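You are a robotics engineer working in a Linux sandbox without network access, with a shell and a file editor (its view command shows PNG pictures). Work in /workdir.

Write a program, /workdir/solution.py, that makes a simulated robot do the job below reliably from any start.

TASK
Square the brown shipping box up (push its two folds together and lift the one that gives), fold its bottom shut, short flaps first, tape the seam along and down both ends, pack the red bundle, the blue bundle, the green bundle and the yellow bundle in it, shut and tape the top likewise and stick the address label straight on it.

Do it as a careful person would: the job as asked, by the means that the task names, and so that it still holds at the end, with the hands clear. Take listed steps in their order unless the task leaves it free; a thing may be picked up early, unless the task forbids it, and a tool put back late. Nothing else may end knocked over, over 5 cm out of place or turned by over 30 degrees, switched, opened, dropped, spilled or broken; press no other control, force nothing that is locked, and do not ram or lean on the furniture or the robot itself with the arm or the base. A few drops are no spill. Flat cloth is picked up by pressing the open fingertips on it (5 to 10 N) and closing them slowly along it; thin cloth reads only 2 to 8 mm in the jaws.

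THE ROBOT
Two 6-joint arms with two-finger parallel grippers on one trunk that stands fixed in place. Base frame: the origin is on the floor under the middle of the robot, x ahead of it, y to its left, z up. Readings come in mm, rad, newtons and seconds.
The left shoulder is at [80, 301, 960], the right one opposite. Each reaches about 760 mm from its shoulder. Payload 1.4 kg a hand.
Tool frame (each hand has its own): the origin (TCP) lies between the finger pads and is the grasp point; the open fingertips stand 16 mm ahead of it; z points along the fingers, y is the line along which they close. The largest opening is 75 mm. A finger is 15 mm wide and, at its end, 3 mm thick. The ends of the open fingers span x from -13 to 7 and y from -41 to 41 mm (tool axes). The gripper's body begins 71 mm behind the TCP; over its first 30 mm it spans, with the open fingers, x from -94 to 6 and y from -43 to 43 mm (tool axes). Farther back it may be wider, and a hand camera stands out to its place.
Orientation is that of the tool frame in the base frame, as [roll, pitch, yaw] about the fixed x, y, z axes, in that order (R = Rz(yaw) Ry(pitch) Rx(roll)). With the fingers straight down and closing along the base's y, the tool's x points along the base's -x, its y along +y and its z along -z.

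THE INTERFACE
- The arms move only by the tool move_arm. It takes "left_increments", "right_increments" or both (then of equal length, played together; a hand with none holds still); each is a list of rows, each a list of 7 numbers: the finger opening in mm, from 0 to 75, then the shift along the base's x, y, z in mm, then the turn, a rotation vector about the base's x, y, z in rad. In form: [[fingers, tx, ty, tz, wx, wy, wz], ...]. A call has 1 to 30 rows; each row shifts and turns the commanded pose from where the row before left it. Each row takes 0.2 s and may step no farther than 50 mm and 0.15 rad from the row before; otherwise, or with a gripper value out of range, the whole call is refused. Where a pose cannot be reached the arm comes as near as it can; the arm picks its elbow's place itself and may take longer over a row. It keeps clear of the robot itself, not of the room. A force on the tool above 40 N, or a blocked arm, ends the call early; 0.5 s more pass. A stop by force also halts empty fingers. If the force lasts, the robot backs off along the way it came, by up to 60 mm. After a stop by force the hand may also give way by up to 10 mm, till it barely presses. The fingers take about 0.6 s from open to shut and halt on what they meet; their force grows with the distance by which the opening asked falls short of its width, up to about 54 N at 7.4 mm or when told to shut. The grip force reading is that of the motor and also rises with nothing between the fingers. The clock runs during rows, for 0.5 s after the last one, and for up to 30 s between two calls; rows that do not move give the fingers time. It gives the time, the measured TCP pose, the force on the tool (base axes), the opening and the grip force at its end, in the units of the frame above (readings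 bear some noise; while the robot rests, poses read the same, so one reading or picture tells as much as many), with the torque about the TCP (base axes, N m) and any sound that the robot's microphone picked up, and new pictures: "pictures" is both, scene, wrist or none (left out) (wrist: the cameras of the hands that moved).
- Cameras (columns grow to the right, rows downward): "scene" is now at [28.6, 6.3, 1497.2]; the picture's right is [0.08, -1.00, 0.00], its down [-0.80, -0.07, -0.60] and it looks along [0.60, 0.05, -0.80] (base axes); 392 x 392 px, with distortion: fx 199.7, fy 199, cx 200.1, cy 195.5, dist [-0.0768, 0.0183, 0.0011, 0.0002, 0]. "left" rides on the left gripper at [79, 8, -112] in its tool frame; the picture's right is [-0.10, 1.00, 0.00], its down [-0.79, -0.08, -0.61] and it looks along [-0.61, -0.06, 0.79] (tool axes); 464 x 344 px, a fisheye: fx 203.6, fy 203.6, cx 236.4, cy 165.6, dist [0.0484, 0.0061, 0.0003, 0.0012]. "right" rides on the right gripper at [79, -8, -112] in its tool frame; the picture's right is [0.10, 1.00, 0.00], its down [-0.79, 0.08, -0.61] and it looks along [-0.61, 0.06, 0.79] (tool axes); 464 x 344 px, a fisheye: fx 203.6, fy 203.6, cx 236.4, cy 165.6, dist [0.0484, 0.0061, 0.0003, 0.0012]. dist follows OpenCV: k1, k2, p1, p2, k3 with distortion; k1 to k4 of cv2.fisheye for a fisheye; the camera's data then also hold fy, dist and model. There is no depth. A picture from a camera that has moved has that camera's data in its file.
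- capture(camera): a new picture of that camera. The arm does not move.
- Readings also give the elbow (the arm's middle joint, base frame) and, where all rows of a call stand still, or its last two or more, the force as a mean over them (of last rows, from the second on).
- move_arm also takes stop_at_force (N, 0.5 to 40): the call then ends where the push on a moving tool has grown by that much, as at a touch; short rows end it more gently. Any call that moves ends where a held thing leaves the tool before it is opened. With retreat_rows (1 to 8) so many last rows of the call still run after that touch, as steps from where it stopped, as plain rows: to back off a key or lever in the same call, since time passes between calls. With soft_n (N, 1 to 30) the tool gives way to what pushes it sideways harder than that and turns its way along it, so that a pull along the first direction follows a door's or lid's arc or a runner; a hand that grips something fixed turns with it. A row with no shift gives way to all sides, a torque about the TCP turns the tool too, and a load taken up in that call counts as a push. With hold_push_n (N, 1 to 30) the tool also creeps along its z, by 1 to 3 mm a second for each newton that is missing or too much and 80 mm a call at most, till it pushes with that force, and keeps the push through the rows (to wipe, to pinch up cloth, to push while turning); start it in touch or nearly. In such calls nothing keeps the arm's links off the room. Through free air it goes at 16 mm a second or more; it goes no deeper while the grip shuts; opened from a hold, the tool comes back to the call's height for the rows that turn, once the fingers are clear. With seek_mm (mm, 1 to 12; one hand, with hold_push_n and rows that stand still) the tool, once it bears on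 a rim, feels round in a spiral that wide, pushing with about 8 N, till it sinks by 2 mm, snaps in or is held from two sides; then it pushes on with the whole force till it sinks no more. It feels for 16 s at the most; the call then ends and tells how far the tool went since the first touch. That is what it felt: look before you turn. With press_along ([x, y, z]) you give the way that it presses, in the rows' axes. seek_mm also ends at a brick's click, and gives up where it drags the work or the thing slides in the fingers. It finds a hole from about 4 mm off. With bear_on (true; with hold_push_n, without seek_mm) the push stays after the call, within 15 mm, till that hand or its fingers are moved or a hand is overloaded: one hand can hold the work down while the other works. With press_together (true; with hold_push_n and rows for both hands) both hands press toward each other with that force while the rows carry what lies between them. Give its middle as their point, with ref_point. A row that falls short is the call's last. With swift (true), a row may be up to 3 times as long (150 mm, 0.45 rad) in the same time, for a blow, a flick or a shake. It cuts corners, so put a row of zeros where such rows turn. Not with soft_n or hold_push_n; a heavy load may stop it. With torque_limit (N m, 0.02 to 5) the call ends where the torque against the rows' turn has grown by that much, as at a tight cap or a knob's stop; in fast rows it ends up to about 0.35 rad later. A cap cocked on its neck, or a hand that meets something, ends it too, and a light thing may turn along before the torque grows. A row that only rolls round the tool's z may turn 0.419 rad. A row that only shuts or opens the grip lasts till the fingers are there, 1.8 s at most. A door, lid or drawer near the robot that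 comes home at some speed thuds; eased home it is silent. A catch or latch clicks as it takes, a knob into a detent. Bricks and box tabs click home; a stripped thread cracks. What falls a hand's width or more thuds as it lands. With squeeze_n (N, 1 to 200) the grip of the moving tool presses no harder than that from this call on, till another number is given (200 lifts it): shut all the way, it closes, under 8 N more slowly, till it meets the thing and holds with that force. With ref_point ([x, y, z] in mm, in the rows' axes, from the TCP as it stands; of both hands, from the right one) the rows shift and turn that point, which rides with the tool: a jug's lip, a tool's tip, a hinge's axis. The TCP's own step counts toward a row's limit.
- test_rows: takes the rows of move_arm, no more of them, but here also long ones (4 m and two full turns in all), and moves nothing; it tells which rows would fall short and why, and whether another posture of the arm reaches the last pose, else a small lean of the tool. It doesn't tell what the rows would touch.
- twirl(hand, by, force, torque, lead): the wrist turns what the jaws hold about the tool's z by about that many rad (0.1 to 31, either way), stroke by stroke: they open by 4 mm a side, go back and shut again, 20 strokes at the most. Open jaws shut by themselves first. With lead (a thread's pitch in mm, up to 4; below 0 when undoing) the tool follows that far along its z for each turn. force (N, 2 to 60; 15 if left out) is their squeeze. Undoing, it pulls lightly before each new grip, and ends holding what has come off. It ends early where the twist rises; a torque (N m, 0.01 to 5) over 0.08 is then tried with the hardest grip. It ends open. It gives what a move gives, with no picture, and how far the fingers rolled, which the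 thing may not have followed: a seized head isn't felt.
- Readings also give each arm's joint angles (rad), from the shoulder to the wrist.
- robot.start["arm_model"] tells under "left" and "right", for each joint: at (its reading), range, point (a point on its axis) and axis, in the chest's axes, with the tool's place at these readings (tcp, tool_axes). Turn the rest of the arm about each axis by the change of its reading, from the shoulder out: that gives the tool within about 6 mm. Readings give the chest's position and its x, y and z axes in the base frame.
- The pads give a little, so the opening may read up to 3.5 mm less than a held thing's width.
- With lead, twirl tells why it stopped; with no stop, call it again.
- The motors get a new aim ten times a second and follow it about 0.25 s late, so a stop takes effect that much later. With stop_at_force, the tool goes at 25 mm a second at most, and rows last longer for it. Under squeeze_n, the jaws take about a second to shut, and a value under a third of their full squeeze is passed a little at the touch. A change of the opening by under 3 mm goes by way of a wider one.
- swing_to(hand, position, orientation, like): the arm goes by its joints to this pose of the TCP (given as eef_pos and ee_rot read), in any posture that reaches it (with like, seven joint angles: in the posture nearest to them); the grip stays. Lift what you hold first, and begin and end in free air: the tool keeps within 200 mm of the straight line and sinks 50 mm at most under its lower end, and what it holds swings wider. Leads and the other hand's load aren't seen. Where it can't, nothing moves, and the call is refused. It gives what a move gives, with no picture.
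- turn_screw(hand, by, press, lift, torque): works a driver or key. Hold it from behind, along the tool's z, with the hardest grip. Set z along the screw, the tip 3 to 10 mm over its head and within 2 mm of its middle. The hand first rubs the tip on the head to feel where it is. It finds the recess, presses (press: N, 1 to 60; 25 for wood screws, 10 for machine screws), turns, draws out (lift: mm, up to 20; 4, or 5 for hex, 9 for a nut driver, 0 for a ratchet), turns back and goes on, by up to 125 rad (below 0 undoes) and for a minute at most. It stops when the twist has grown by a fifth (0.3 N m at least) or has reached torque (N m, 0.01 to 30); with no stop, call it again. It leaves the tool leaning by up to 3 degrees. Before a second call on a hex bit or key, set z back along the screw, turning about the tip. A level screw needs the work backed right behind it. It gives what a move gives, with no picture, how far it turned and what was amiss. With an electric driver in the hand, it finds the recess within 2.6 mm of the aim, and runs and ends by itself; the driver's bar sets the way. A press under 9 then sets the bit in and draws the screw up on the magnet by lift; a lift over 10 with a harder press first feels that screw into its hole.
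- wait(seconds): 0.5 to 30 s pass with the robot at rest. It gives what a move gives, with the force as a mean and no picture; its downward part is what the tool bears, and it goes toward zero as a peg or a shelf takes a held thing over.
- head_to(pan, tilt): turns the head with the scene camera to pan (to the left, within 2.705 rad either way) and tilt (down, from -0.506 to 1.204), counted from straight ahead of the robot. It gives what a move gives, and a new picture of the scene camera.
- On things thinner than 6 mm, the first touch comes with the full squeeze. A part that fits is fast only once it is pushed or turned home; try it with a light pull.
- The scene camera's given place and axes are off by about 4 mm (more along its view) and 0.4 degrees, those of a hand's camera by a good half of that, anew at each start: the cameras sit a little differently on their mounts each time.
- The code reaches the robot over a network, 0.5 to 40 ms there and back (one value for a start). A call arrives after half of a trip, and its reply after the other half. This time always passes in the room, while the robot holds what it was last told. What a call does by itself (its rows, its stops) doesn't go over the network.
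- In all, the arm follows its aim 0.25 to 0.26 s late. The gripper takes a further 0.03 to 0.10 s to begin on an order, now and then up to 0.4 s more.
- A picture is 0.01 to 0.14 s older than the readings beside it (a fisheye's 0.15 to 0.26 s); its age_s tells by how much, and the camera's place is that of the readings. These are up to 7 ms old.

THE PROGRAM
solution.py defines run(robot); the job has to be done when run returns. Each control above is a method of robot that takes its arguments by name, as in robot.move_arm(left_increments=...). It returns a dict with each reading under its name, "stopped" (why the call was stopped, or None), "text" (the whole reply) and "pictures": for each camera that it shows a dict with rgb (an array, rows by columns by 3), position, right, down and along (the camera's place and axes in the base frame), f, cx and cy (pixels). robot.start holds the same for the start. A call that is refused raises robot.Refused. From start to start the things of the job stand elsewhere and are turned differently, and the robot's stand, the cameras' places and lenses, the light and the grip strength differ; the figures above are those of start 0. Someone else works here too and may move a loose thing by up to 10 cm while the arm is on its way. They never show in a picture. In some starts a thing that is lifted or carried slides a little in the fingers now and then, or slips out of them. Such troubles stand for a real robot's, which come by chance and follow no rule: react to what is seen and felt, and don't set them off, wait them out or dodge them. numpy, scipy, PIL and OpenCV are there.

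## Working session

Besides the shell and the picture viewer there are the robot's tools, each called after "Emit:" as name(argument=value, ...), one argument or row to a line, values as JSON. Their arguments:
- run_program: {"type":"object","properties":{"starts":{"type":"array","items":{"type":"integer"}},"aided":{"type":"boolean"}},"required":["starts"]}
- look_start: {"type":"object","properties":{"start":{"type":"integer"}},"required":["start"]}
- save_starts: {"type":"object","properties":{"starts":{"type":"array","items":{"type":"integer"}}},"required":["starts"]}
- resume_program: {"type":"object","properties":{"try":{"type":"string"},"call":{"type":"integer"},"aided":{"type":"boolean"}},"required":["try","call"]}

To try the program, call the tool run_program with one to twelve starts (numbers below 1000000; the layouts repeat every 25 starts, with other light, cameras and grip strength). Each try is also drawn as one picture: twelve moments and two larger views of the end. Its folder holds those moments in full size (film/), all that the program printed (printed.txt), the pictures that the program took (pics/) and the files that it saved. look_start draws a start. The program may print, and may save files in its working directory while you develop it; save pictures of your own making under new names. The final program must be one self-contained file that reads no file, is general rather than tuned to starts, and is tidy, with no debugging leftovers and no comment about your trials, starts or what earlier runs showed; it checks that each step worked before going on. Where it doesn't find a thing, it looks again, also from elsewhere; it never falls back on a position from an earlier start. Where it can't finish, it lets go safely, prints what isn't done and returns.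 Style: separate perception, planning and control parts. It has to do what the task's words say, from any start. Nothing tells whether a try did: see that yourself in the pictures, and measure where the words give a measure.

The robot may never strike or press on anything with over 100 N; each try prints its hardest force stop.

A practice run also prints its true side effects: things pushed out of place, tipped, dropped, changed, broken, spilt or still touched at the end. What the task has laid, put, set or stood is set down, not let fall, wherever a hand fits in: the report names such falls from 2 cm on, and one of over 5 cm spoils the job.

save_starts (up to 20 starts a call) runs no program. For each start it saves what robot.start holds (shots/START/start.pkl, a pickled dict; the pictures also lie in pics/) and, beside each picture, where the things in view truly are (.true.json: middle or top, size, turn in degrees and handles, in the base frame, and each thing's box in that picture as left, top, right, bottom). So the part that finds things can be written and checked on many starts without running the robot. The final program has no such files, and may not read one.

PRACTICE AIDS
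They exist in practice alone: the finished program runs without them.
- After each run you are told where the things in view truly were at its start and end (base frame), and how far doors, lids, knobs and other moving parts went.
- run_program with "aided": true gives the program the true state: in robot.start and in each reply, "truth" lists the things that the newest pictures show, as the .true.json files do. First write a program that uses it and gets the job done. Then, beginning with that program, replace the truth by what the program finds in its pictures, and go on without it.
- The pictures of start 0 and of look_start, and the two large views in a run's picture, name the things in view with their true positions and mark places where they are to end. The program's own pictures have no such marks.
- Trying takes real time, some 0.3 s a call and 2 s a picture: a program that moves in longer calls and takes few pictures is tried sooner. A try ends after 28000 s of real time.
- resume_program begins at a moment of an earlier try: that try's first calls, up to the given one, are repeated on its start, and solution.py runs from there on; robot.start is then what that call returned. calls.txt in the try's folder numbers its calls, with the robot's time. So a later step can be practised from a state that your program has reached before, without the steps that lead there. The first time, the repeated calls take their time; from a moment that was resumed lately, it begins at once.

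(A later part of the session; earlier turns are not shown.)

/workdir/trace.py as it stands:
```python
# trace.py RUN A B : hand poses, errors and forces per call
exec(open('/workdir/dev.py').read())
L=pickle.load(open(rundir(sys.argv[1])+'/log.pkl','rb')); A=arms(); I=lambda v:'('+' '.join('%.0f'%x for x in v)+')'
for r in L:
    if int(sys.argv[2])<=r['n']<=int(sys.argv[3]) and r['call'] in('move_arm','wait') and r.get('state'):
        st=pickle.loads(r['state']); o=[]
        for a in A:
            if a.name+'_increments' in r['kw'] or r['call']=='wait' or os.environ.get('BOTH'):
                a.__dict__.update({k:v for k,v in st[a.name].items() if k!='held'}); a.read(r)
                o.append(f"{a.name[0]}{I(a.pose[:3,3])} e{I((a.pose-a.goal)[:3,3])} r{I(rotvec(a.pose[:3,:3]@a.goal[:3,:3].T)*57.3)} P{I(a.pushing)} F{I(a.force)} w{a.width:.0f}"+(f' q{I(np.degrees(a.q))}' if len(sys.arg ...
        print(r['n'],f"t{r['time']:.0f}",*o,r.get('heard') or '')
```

```bash
cd /workdir; python3 trace.py 078_start71 260 330 | cut -c1-220 | head -90; ls runs/078_start71 runs/078_start71/film
```

```text
261 t441 l(528 130 862) e(-0 -5 -4) r(1 1 -0) P(0 0 0) F(6 2 -2) w66 r(410 -113 860) e(-0 -0 -2) r(-0 0 0) P(0 0 0) F(4 0 -1) w66 
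262 t442 l(529 134 865) e(0 -1 -2) r(-0 -1 0) P(0 0 0) F(7 1 -2) w66 
263 t443 l(516 112 866) e(0 3 0) r(-1 0 0) P(0 0 0) F(6 2 -2) w66 r(423 -85 862) e(-0 0 0) r(-0 -0 0) P(0 0 0) F(-3 -2 1) w66 
264 t445 l(512 104 867) e(-3 -4 1) r(-1 0 -0) P(-3 -7 0) F(4 6 -1) w66 r(429 -81 869) e(5 5 7) r(1 -2 0) P(3 7 0) F(-6 -7 0) w66 
265 t448 l(465 128 869) e(-2 -2 3) r(-1 -0 -1) P(0 -8 0) F(2 7 -1) w66 r(473 -78 866) e(3 7 5) r(1 -1 0) P(-0 8 0) F(-5 -5 0) w66 
266 t450 l(469 130 867) e(2 -0 1) r(-0 0 0) P(0 0 0) F(2 1 -2) w66 r(473 -82 866) e(3 2 4) r(1 -1 0) P(0 0 0) F(-2 0 1) w66 
267 t451 l(472 160 867) e(5 -1 1) r(0 -0 1) P(0 0 0) F(-0 -1 -2) w66 r(471 -113 861) e(1 1 -1) r(-0 0 -0) P(0 0 0) F(-3 0 0) w66 
269 t458 l(410 159 860) e(2 -2 -1) r(0 0 0) P(0 0 0) F(1 -1 2) w20 r(406 -110 860) e(-2 1 -2) r(-0 0 0) P(0 0 0) F(1 0 3) w20 
271 t460 l(410 159 860) e(2 -2 -0) r(0 0 0) P(0 0 0) F(1 -1 2) w20 r(407 -110 862) e(-1 1 -0) r(0 0 0) P(0 0 0) F(1 0 2) w20 
272 t461 l(409 160 860) e(1 -0 -1) r(0 0 0) P(0 0 0) F(0 1 1) w20 
273 t462 l(409 132 862) e(1 1 1) r(-0 0 -0) P(0 0 0) F(1 1 2) w20 r(407 -79 863) e(0 2 1) r(0 -0 0) P(0 0 0) F(-2 -2 3) w20 
274 t464 l(408 130 862) e(-0 -1 1) r(-0 0 -0) P(0 -7 0) F(1 8 2) w20 r(408 -77 863) e(1 4 1) r(0 -0 0) P(-0 7 0) F(-1 -7 2) w20 
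275 t470 l(445 128 956) e(4 -3 -3) r(1 -1 -0) P(0 -7 0) F(-4 5 -1) w20 r(443 -80 954) e(1 1 -7) r(-1 -1 0) P(-0 7 0) F(-5 -5 -2) w20 
276 t472 l(456 127 931) e(2 -5 5) r(-1 -1 -0) P(0 -8 0) F(-0 8 3) w20 r(455 -80 927) e(-0 0 -0) r(0 0 0) P(-0 8 0) F(-2 -6 2) w20 
277 t474 l(457 128 930) e(3 -3 4) r(-1 -1 -0) P(0 0 0) F(0 2 2) w20 r(455 -81 927) e(1 -1 -1) r(0 0 -0) P(0 0 0) F(-0 -1 2) w20 
278 t475 l(460 161 927) e(6 -0 1) r(-0 -1 1) P(0 0 0) F(-3 -1 0) w20 r(458 -109 929) e(3 1 2) r(1 -0 -1) P(0 0 0) F(-6 1 -0) w20 
280 t477 l(457 161 927) e(3 -0 1) r(0 -0 0) P(0 0 0) F(-4 -2 0) w34 r(456 -110 929) e(1 0 2) r(1 -0 -0) P(0 0 0) F(-0 0 0) w34 
281 t478 l(458 161 987) e(4 0 1) r(0 -1 -0) P(0 0 0) F(-0 -0 -2) w34 r(464 -110 985) e(4 0 -1) r(1 -2 -0) P(0 0 0) F(-0 0 -1) w34 
282 t482 l(201 558 1001) e(1 -2 1) r(-0 -0 0) P(0 0 0) F(3 2 2) w34 r(200 -557 1000) e(0 3 0) r(0 -0 -1) P(0 0 0) F(1 -3 2) w34 
286 t490 l(281 166 862) e(1 2 1) r(0 0 0) P(0 0 0) F(4 2 -0) w66 r(281 -114 860) e(1 1 -2) r(-0 -0 -1) P(0 0 0) F(3 -1 -0) w66 
288 t493 l(279 166 861) e(1 1 -0) r(0 0 0) P(0 0 0) F(2 1 -1) w66 r(280 -114 861) e(2 1 -1) r(-0 -1 -0) P(0 0 0) F(3 -1 -1) w66 
289 t493 l(278 164 862) e(0 0 0) r(0 -0 -0) P(0 0 0) F(2 1 -0) w66 r(280 -113 863) e(2 1 1) r(0 -1 -0) P(0 0 0) F(3 -0 -0) w66 
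290 t494 r(279 -113 864) e(1 2 2) r(0 -1 0) P(0 0 0) F(-0 0 0) w66 
291 t496 l(277 132 863) e(-1 -2 1) r(-0 1 -1) P(0 0 0) F(2 2 -0) w66 r(269 -88 857) e(-9 -3 -5) r(-1 2 0) P(0 0 0) F(-3 -1 1) w66 
292 t497 l(280 127 865) e(2 -7 3) r(-1 -0 -1) P(0 -8 0) F(3 4 -1) w66 r(275 -81 862) e(-3 4 0) r(1 0 1) P(-0 8 0) F(-4 -5 1) w66 
293 t502 l(474 127 868) e(4 -8 6) r(-2 -0 -0) P(0 -8 0) F(-4 4 -0) w66 r(469 -78 866) e(-1 6 5) r(1 0 0) P(-0 8 0) F(-5 -5 0) w66 
294 t504 l(472 131 868) e(2 -4 6) r(-2 0 -0) P(0 0 0) F(-4 -0 -0) w66 r(471 -81 866) e(1 3 4) r(1 0 0) P(0 0 0) F(-4 -0 0) w66 
295 t505 l(474 161 869) e(4 -4 7) r(-1 -0 0) P(0 0 0) F(-3 -1 0) w66 r(473 -111 862) e(3 3 0) r(-0 -0 -1) P(0 0 0) F(-3 0 -1) w66 
297 t511 l(445 155 860) e(3 -2 -1) r(0 -0 0) P(0 0 0) F(1 -0 3) w20 r(432 -113 860) e(-1 1 -2) r(-0 0 0) P(0 0 0) F(2 -0 1) w20 
299 t514 l(446 155 861) e(2 -2 0) r(-0 0 0) P(0 0 0) F(1 -0 2) w20 r(433 -113 861) e(-1 1 -1) r(-0 0 0) P(0 0 0) F(-1 -0 2) w20 
300 t514 l(445 156 861) e(2 -1 -0) r(-0 0 0) P(0 0 0) F(1 -0 1) w20 
301 t515 l(443 157 860) e(0 -0 -1) r(-0 0 0) P(0 0 0) F(1 -0 1) w20 
302 t516 l(441 129 860) e(-1 2 -1) r(0 0 -0) P(0 0 0) F(0 -0 1) w20 r(434 -83 863) e(-1 1 1) r(-0 -0 1) P(0 0 0) F(-2 -1 1) w20 
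303 t518 l(440 125 862) e(-2 -2 0) r(0 0 -1) P(-0 -7 0) F(1 7 1) w20 r(433 -80 863) e(-1 4 1) r(0 -0 1) P(0 7 0) F(-2 -7 2) w20 
304 t524 l(446 125 960) e(1 -5 -1) r(0 -0 -1) P(-0 -7 0) F(-5 5 -1) w20 r(449 -81 955) e(3 0 -5) r(-1 -1 -0) P(0 7 0) F(-4 -5 -2) w20 
305 t526 l(454 126 927) e(-0 -5 -1) r(1 -0 -1) P(-0 -8 0) F(-1 5 1) w20 r(454 -80 918) e(-1 0 -9) r(-1 0 0) P(0 8 0) F(-1 -5 0) w20 
306 t528 l(456 130 925) e(2 -1 -3) r(1 0 0) P(0 0 0) F(0 0 1) w20 r(456 -81 922) e(1 -1 -6) r(-0 -0 -0) P(0 0 0) F(0 -0 0) w20 
307 t529 l(461 160 930) e(7 -1 2) r(0 -1 1) P(0 0 0) F(-4 -2 0) w20 r(459 -110 930) e(4 1 2) r(0 -0 -1) P(0 0 0) F(-4 0 1) w20 
309 t531 l(459 161 931) e(5 -0 3) r(0 -0 0) P(0 0 0) F(-4 -2 0) w34 r(456 -110 930) e(2 0 2) r(0 -1 -0) P(0 0 0) F(-0 -0 -0) w34 
310 t532 l(458 160 987) e(4 -1 -1) r(0 -1 0) P(0 0 0) F(-0 0 -2) w34 r(464 -111 985) e(5 -1 -0) r(0 -2 -0) P(0 0 0) F(0 1 -1) w34 
311 t536 l(204 558 999) e(4 -2 -1) r(0 -1 0) P(0 0 0) F(2 2 1) w34 r(199 -559 1003) e(-1 1 3) r(-0 -0 -1) P(0 0 0) F(2 -3 2) w34 
314 t543 l(399 164 858) e(2 0 -2) r(-0 1 0) P(0 0 0) F(0 1 2) w20 r(391 -104 865) e(2 3 3) r(0 -0 0) P(0 0 0) F(-0 -1 2) w20 
316 t545 l(398 163 860) e(1 -1 -1) r(-0 0 -0) P(0 0 0) F(1 1 -0) w20 r(392 -105 864) e(3 3 2) r(0 -1 0) P(0 0 0) F(0 -0 2) w20 
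317 t546 l(398 163 859) e(0 -1 -2) r(-0 1 0) P(0 0 0) F(1 1 -1) w20 r(389 -107 861) e(-0 1 -0) r(0 0 0) P(0 0 0) F(1 0 0) w20 
318 t546 l(396 163 859) e(-1 -1 -2) r(-0 0 0) P(0 0 0) F(1 0 -3) w20 
319 t548 l(397 135 860) e(0 1 -1) r(1 0 0) P(0 0 0) F(1 0 0) w20 r(388 -79 863) e(-2 -2 1) r(-0 0 0) P(0 0 0) F(-0 -2 2) w20 
320 t550 l(395 130 861) e(-2 -4 0) r(0 0 -0) P(-0 -7 0) F(1 6 1) w20 r(386 -74 863) e(-3 3 1) r(0 0 1) P(0 7 0) F(-1 -6 1) w20 
321 t556 l(442 127 960) e(2 -4 1) r(0 -1 -0) P(-0 -7 0) F(-4 6 -1) w20 r(442 -77 957) e(3 3 -3) r(-1 -2 0) P(0 7 0) F(-4 -5 -2) w20 
322 t558 l(453 126 923) e(-0 -5 -3) r(0 1 -0) P(-0 -8 0) F(-3 7 1) w20 r(456 -78 934) e(2 3 7) r(2 -0 -1) P(0 8 0) F(-1 -6 2) w20 
323 t559 l(454 127 922) e(0 -4 -4) r(1 1 0) P(0 0 0) F(-1 1 1) w20 r(457 -80 934) e(2 1 6) r(2 -0 -1) P(0 0 0) F(0 -1 2) w20 
324 t560 l(458 161 928) e(4 -0 2) r(0 -1 1) P(0 0 0) F(-4 -2 2) w20 r(458 -110 928) e(3 0 1) r(1 -0 -0) P(0 0 0) F(-5 1 2) w20 
327 t567 l(427 159 862) e(2 -2 -0) r(-0 1 0) P(0 0 0) F(3 -0 -2) w20 r(413 -108 863) e(2 2 1) r(-0 -0 0) P(0 0 0) F(2 0 -3) w20 
329 t569 l(427 159 863) e(2 -2 1) r(-0 -0 0) P(0 0 0) F(2 -0 -2) w20 r(412 -107 863) e(2 2 0) r(-0 -0 0) P(0 0 0) F(1 -0 -2) w20 
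330 t570 l(425 160 863) e(1 -1 1) r(-0 -0 0) P(0 0 0) F(1 -0 -2) w20 r(410 -108 862) e(0 2 -0) r(-0 0 0) P(0 0 0) F(2 -0 -3) w20 
runs/078_start71:
calls.txt
film
film.png
log.pkl
out.txt
pics
printed.txt
solution.py

runs/078_start71/film:
00_0s.png
01_105s.png
02_218s.png
03_282s.png
04_347s.png
05_403s.png
06_458s.png
07_505s.png
08_536s.png
09_561s.png
10_592s.png
11_616s.png
```

```bash
cd /workdir && cat show.py | head -40; ls runs/078_start71/pics | tail -50 | tr '\n' ' '; python3 show.py 078_start71 3 1.3 258 279 284 308 313 325
```

```text
# usage: show.py [run] [cols] [scale] [call numbers...]  -> tmp/a.png, montage of tagged pictures
exec(open('/workdir/dev.py').read())
a=sys.argv[1:]+['']*3; L=load(a[0] if a[0] not in('','-') else None); sel=[int(x) for x in a[3:] if x]; ims=[]
for r in L:
    if (r['n'] in sel) if sel else 'tag' in r:
        for c,p in r['pictures'].items():
            if c=='scene':
                v=View(p); u=v.project(vec(450,0,850)); k=p['f']*.58
                im=cv2.warpAffine(p['rgb'],np.float32([[k/232,0,u[0]-k],[0,k/232,u[1]-k*172/232]]),(464,344),flags=cv2.INTER_CUBIC|cv2.WARP_INVERSE_MAP)
            else: im=p['rgb'][::-1,::-1].copy()
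            cv2.putText(im,f"{r['n']} {r.get('tag','')}",(4,14),0,.5,(255,255,0)); ims.append(im)
save('a',grid(ims,int(a[1] or 3)),float(a[2] or 1))
269_right.json 269_right.png 285_scene.json 285_scene.png 286_scene.json 286_scene.png 288_scene.json 288_scene.png 296_scene.json 296_scene.png 298_scene.json 298_scene.png 307_scene.json 307_scene.png 311_scene.json 311_scene.png 312_scene.json 312_scene.png 313_scene.json 313_scene.png 315_scene.json 315_scene.png 324_scene.json 324_scene.png 326_scene.json 326_scene.png 336_scene.json 336_scene.png 340_scene.json 340_scene.png 341_scene.json 341_scene.png 343_scene.json 343_scene.png 353_scene.json 353_scene.png 354_scene.json 354_scene.png 356_scene.json 356_scene.png 366_scene.json 366_scene.png 370_scene.json 370_scene.png 371_scene.json 371_scene.png 373_scene.json 373_scene.png 383_scene.json 383_scene.png 
```

View /workdir/tmp/a.png

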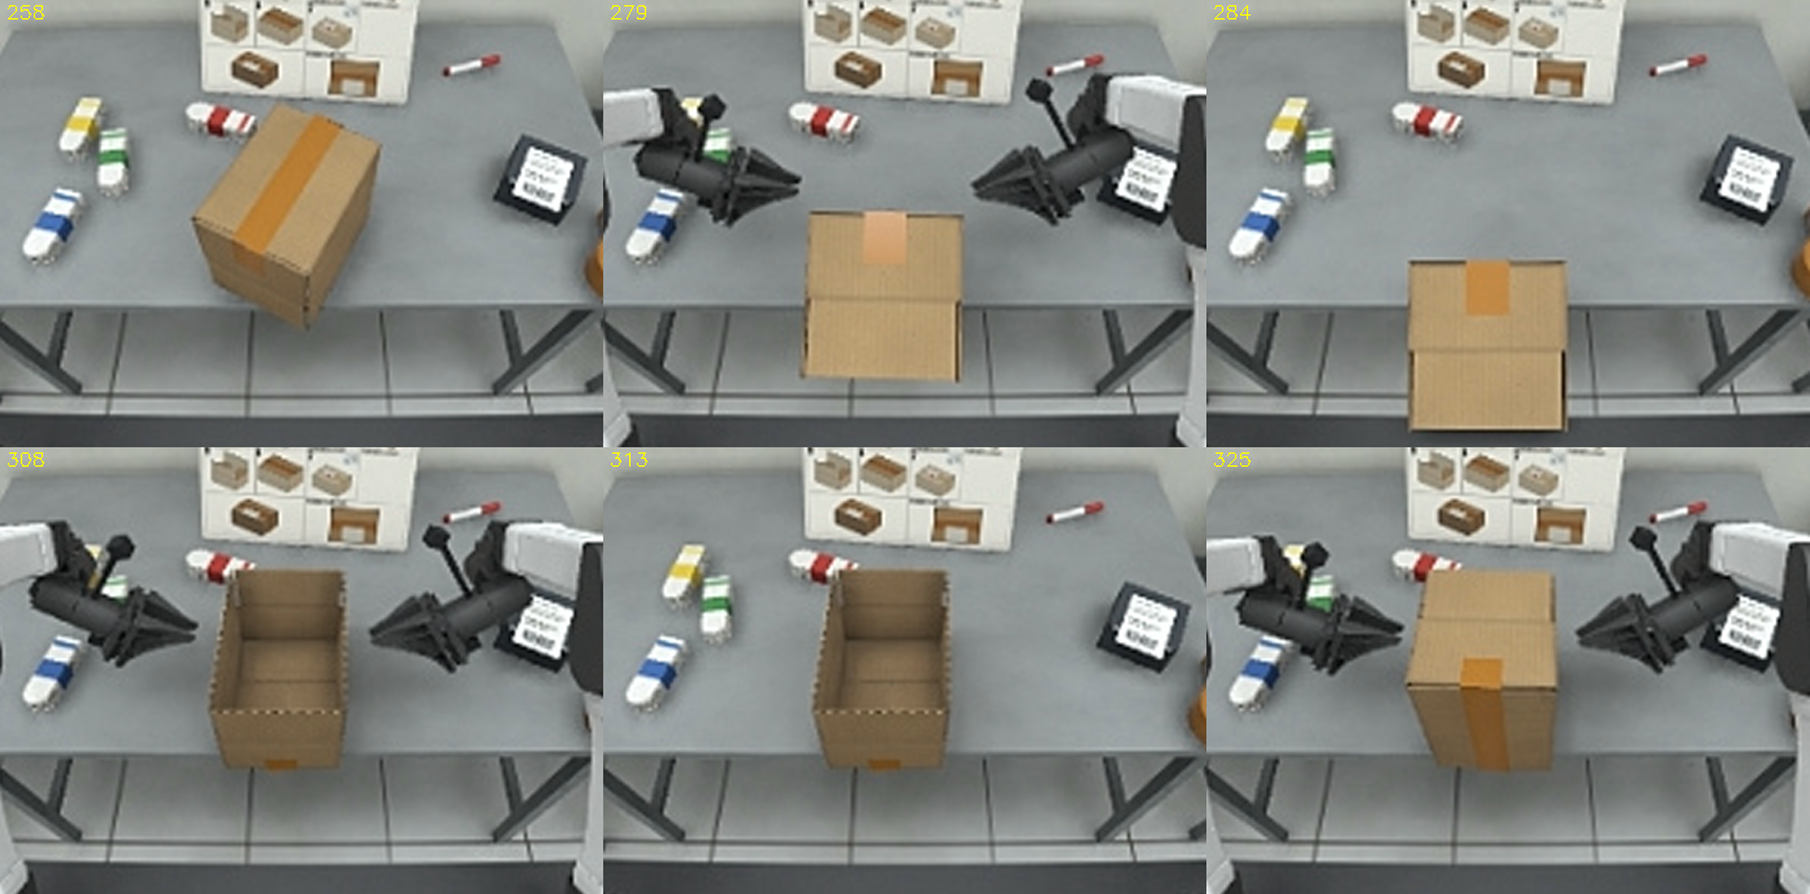

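```bash
cd /workdir && cat jb.py && cat stance.py && cat src/c1_match.py && sed -n 1,234p src/b_things.py | grep -n "class Carton" 
```

```text
import sys; sys.argv=['x']; __name__='x'
exec(open('/workdir/fake.py').read())
def jobat(run,call):
    f=Fake(); job=Job(f); f.rig=job.rig; restore(job,run,call); return job
def why(sc,n=3,k=-1):
    opts=FAILED[k]; rank=sorted(((min(min(s.reach(),s.room()) for s in sw),n) for n,(_,_,sw) in enumerate(opts[:300])),reverse=True)
    for v,n in rank[:n]:
        m,s=min(enumerate(opts[n][2]),key=lambda s:min(s[1].reach(),s[1].room())); print(f'    {s.arm.name} opt{n} sweep{m} {v:.0f} '+culprit(s,sc))
from functools import lru_cache as _lc
_load=_lc(2)(load)
def views2(run,n,count=2):
    L=_load(run); job=jobat(run,n-1); out=[]
    st=rich(pickle.loads([r for r in L if r['n']==n-1][0]['state']))
    for r in [r for r in L if r['n']<=n and r['pictures']][-count:]:
        (c,p),=r['pictures'].items(); v=View(p,c)
        for a in job.arms: a.__dict__.update(st[a.name]); a.read([x for x in L if x['n']<=n and 'left_eef_pos' in x][-1])
        if c=='scene': v.pose=v.nominal@st['head']
        else: a=job.rig.arms[c]; v.pose=a.pose@inv(a.reported)@v.pose@a.mount
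        for a in job.arms: v.hide(*a.outline(a.q))
        out.append(v)
    job.scene.__dict__.update(st['scene'])
    return job,out
# stance.py RUN..: margins of the stance test at each recorded quarter turn
import sys; sys.path.insert(0,'/workdir')
from fake import *
for run in sys.argv[1:]:
    L=load(run); prev=None; lit=None
    for i,r in enumerate(L):
        if not r.get('state'): continue
        st=rich(pickle.loads(r['state'])); box=st['scene']['box']
        def view(c,job):
            restore(job,run,c['n']-1); v=View(c['pictures']['scene']); v.pose=v.nominal@st['head']
            for a in job.arms: v.hide(*a.outline(a.q))
            return v
        if lit is None and st['job'].get('gun_home') is not None:
            job=Job(Fake()); lit=job.eyes.brightness(view(r,job),box)
        if prev is not None and box is not None and abs(abs(box.stance[2,2])-abs(prev.stance[2,2]))>.5:
            c=next((x for x in L[i+1:i+4] if 'scene' in x['pictures']),None)
            if c:
                job=Job(Fake()); v=view(c,job); job.eyes.lit_card=lit
                G=[box.changed(),prev.changed(foot=pose(box.foot[:3,3],prev.foot[:3,:3]))]
                k=job.eyes.stance(v,G); b=job.scene.box; job.eyes.stance(v,G[1:])
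                print(run,c['n'],'up ' if abs(box.stance[2,2])>.5 else 'lie',k,'%.2f'%(job.eyes.brightness(v,b)/lit),'%.2f'%job.eyes.tape(v,job.scene.box).mean())
        prev=box
# ============================================================================
# Perception: finding things by their coloured outlines
# ============================================================================
def climb(merit, start, steps, rounds=5):
    """Pattern search for the values with the highest merit."""
    best = np.array(start, float)
    top = merit(best)
    moves = np.diag(np.array(steps, float))
    moves = [*moves, *(a + s * b for i, a in enumerate(moves) for b in moves[:i] for s in (1, -1))]
    for scale in 0.5 ** np.arange(rounds):
        for _ in range(12):
            before = top
            for move, sign in product(moves, (1, -1)):
                trial = best + sign * scale * move
                value = merit(trial)
                if value > top:
                    best, top = trial, value
            if top == before:
                break
    return best


class Overlay:
    """Lays coloured parts over a patch and tells how well they fit."""

    def __init__(self, patch, parts):
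        self.patch = patch
        self.colours = sorted({p.colour for p in parts if p.colour})
        self.evidence = [patch.evidence(c) for c in self.colours]

    def masks(self, parts, place):
        canvas, eye = np.zeros_like(self.patch.clear), apply(inv(place) @ self.patch.frame, self.patch.eye)
        for part in parts:
            if part.shows_from(eye):
                self.patch.paint(canvas, apply(place, part.corners()), [None, *self.colours].index(part.colour))
        return [canvas == 1 + k for k in range(len(self.colours))]

    def merit(self, parts, place):
        return sum(e[m].sum() for e, m in zip(self.evidence, self.masks(parts, place)))

    def tally(self, parts, place):
        """Pixel counts: of the thing, of it in view, of the right colour there, and of that colour just around it."""
        masks = self.masks(parts, place)
        whole = np.any(masks, axis=0)
        size = 2 * int(0.07 * math.sqrt(whole.sum())) + 3
        around = (cv2.dilate(whole.astype(np.uint8), np.ones((size, size))) > 0) & ~whole
        return (whole.sum(), self.patch.clear[whole].sum(), sum((e[m] > 0).sum() for e, m in zip(self.evidence, masks)),
                sum((e[around] > 0).sum() for e, c in zip(self.evidence, self.colours) if c != "dark"))


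class Sighting:
    """A thing fitted into views, starting from a guess. Shape gives its parts for any further unknowns."""

    def __init__(self, views, shape, guess, hidden_by=(), unknowns=(), steps=()):
        parts = shape(*unknowns)
        corners = np.vstack([p.corners() for p in parts if p.colour])
        middle, radius = (corners.max(0) + corners.min(0)) / 2, np.linalg.norm(np.ptp(corners, axis=0)) / 2
        centre, half = apply(guess, middle), 1.25 * radius + 40
        overlays = [Overlay(Patch(v, pose(centre, aim(v.pose[:3, 3] - centre, EX + 0.01 * EY)),
                                  (half, half), half / 110, hidden_by), parts) for v in views]
        start, steps = vec(0, 0, 0, *unknowns), vec(8, 8, deg(8 / radius), *steps)

        def guessed(v):
            return shape(*v[3:]), guess @ pose(middle + (v[0], v[1], 0), rz(v[2])) @ pose(-middle)

        def merit(v):
            thing = guessed(v)
            return sum(o.merit(*thing) for o in overlays) - 3 * np.abs((v - start) / steps).sum()

        best = climb(merit, start, steps)
        parts, self.place = guessed(best)
        self.unknowns = best[3:]
        self.explains = merit(best) * half ** 2     # how much of the picture; for comparing different shapes
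        whole, clear, inside, spilt = np.array([o.tally(parts, self.place) for o in overlays], float).T
        self.shown = (clear / np.maximum(whole, 1)).max()
        self.worth = ramp(self.shown, 0.05, 0.35) * inside.sum() / max((clear + spilt).sum(), 1)     # 1 is perfect


def likely_places(view, parts, guess, half_size, turns, hidden_by=(), count=4):
    """The places, within half_size of a guess, at which the parts best cover their colours."""
    frame = pose(guess[:3, 3])
    overlay = Overlay(Patch(view, frame, half_size, 4.0, hidden_by), parts)
    found = []
    for turn in turns:
        place = nudged(guess, 0, 0, turn)
        masks = overlay.masks(parts, place)
        whole = np.any(masks, axis=0)
        x, y, w, h = cv2.boundingRect(np.uint8(whole))
        shown, *merits = (cv2.matchTemplate(np.float32(image), np.float32(m[y:y + h, x:x + w]), cv2.TM_CCORR)
                          / max(m.sum(), 1)
                          for image, m in zip([overlay.patch.clear, *overlay.evidence], [whole, *masks]))
        _, top, _, (u, v) = cv2.minMaxLoc(sum(merits) - 2 * ramp(shown, 0.35, 0.15))
        found.append((top, nudged(place, 4.0 * (u - x), 4.0 * (v - y), 0)))
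    places = []
    for _, place in sorted(found, key=lambda f: -f[0]):
        if not any(near(place, better, 70, 0.4) for better in places):
            places.append(place)
    return places[:count]


def along(segments, count):
    """Points spread over segments, and the segments' directions there."""
    segments = np.asarray(segments, float)
    s = np.linspace(0.04, 0.96, count)[:, None]
    points = segments[:, :1] * (1 - s) + segments[:, 1:] * s
    return points.reshape(-1, 3), np.repeat([unit(b - a) for a, b in segments], count, axis=0)


def edge_pixels(view, points, directions, camera=None):
    """Where edge points show, and the picture's direction toward the edge's left (seen from above or the front)."""
    pixels = view.project(points, camera)
    tangent = view.project(points + directions, camera) - pixels
    return pixels, tangent[..., ::-1] * (1, -1) / (np.linalg.norm(tangent, axis=-1, keepdims=True) + 1e-9)


def contrast(view, points, directions, blur):
    """By what share the picture is brighter on the left of each edge point than on its right."""
    shade = cv2.GaussianBlur(np.log(view.balanced.mean(-1) + 20), (0, 0), blur)
    pixels, left = edge_pixels(view, points, directions)
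    a, b = pixels + 1.3 * blur * left, pixels - 1.3 * blur * left
    return (lookup(shade, a) - lookup(shade, b)) * lookup(view.clear, a) * lookup(view.clear, b)


LEAFLET_EDGES = along([LEAFLET.corners()[list(ends)] for ends in ((2, 0), (0, 1), (1, 3), (3, 2))], 16)


def find_leaflet(view):
    """The foot of the instruction card that leans behind the box."""
    points, directions = LEAFLET_EDGES
    feet = lattice(np.arange(540, 920, 5), np.arange(-300, 350, 5), [TABLE])
    turns = range(-20, 21, 2)
    merit = np.array([np.clip(contrast(view, points @ rz(t).T + feet[:, None], directions @ rz(t).T, 1.0), -0.15, 0.15)
                      .mean(1) for t in turns])
    turn, foot = np.unravel_index(merit.argmax(), merit.shape)
    return pose(feet[foot], rz(turns[turn]))


def find_table(view):
    """The middle of the table's front edge: the farthest long line across, and between its two side edges."""
    def strength(segments, places):
        points, directions = along(segments, 50)
        rows = np.array([apply(T, points) for T in places]), np.array([directions @ T[:3, :3].T for T in places])
        return np.minimum(np.abs(contrast(view, *rows, 0.7)), 0.1).mean(1) / 0.1

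    places = [pose((x, 0, TABLE), rz(turn)) for x in range(160, 420, 3) for turn in np.arange(-14, 14.1, 0.5)]
    front = strength([((0, -520, 0), (0, 520, 0))], places)
    farthest = max(T[0, 3] for T, s in zip(places, front) if s > 0.75 * front.max())
    edge = max(zip(places, front), key=lambda f: f[1] * (f[0][0, 3] > farthest - 7))[0]
    places = [edge @ pose(EY * y) for y in range(-220, 221, 4)]
    return places[strength([((20, y, 0), (700, y, 0)) for y in (-650, 650)], places).argmax()]


107:class Carton:
```

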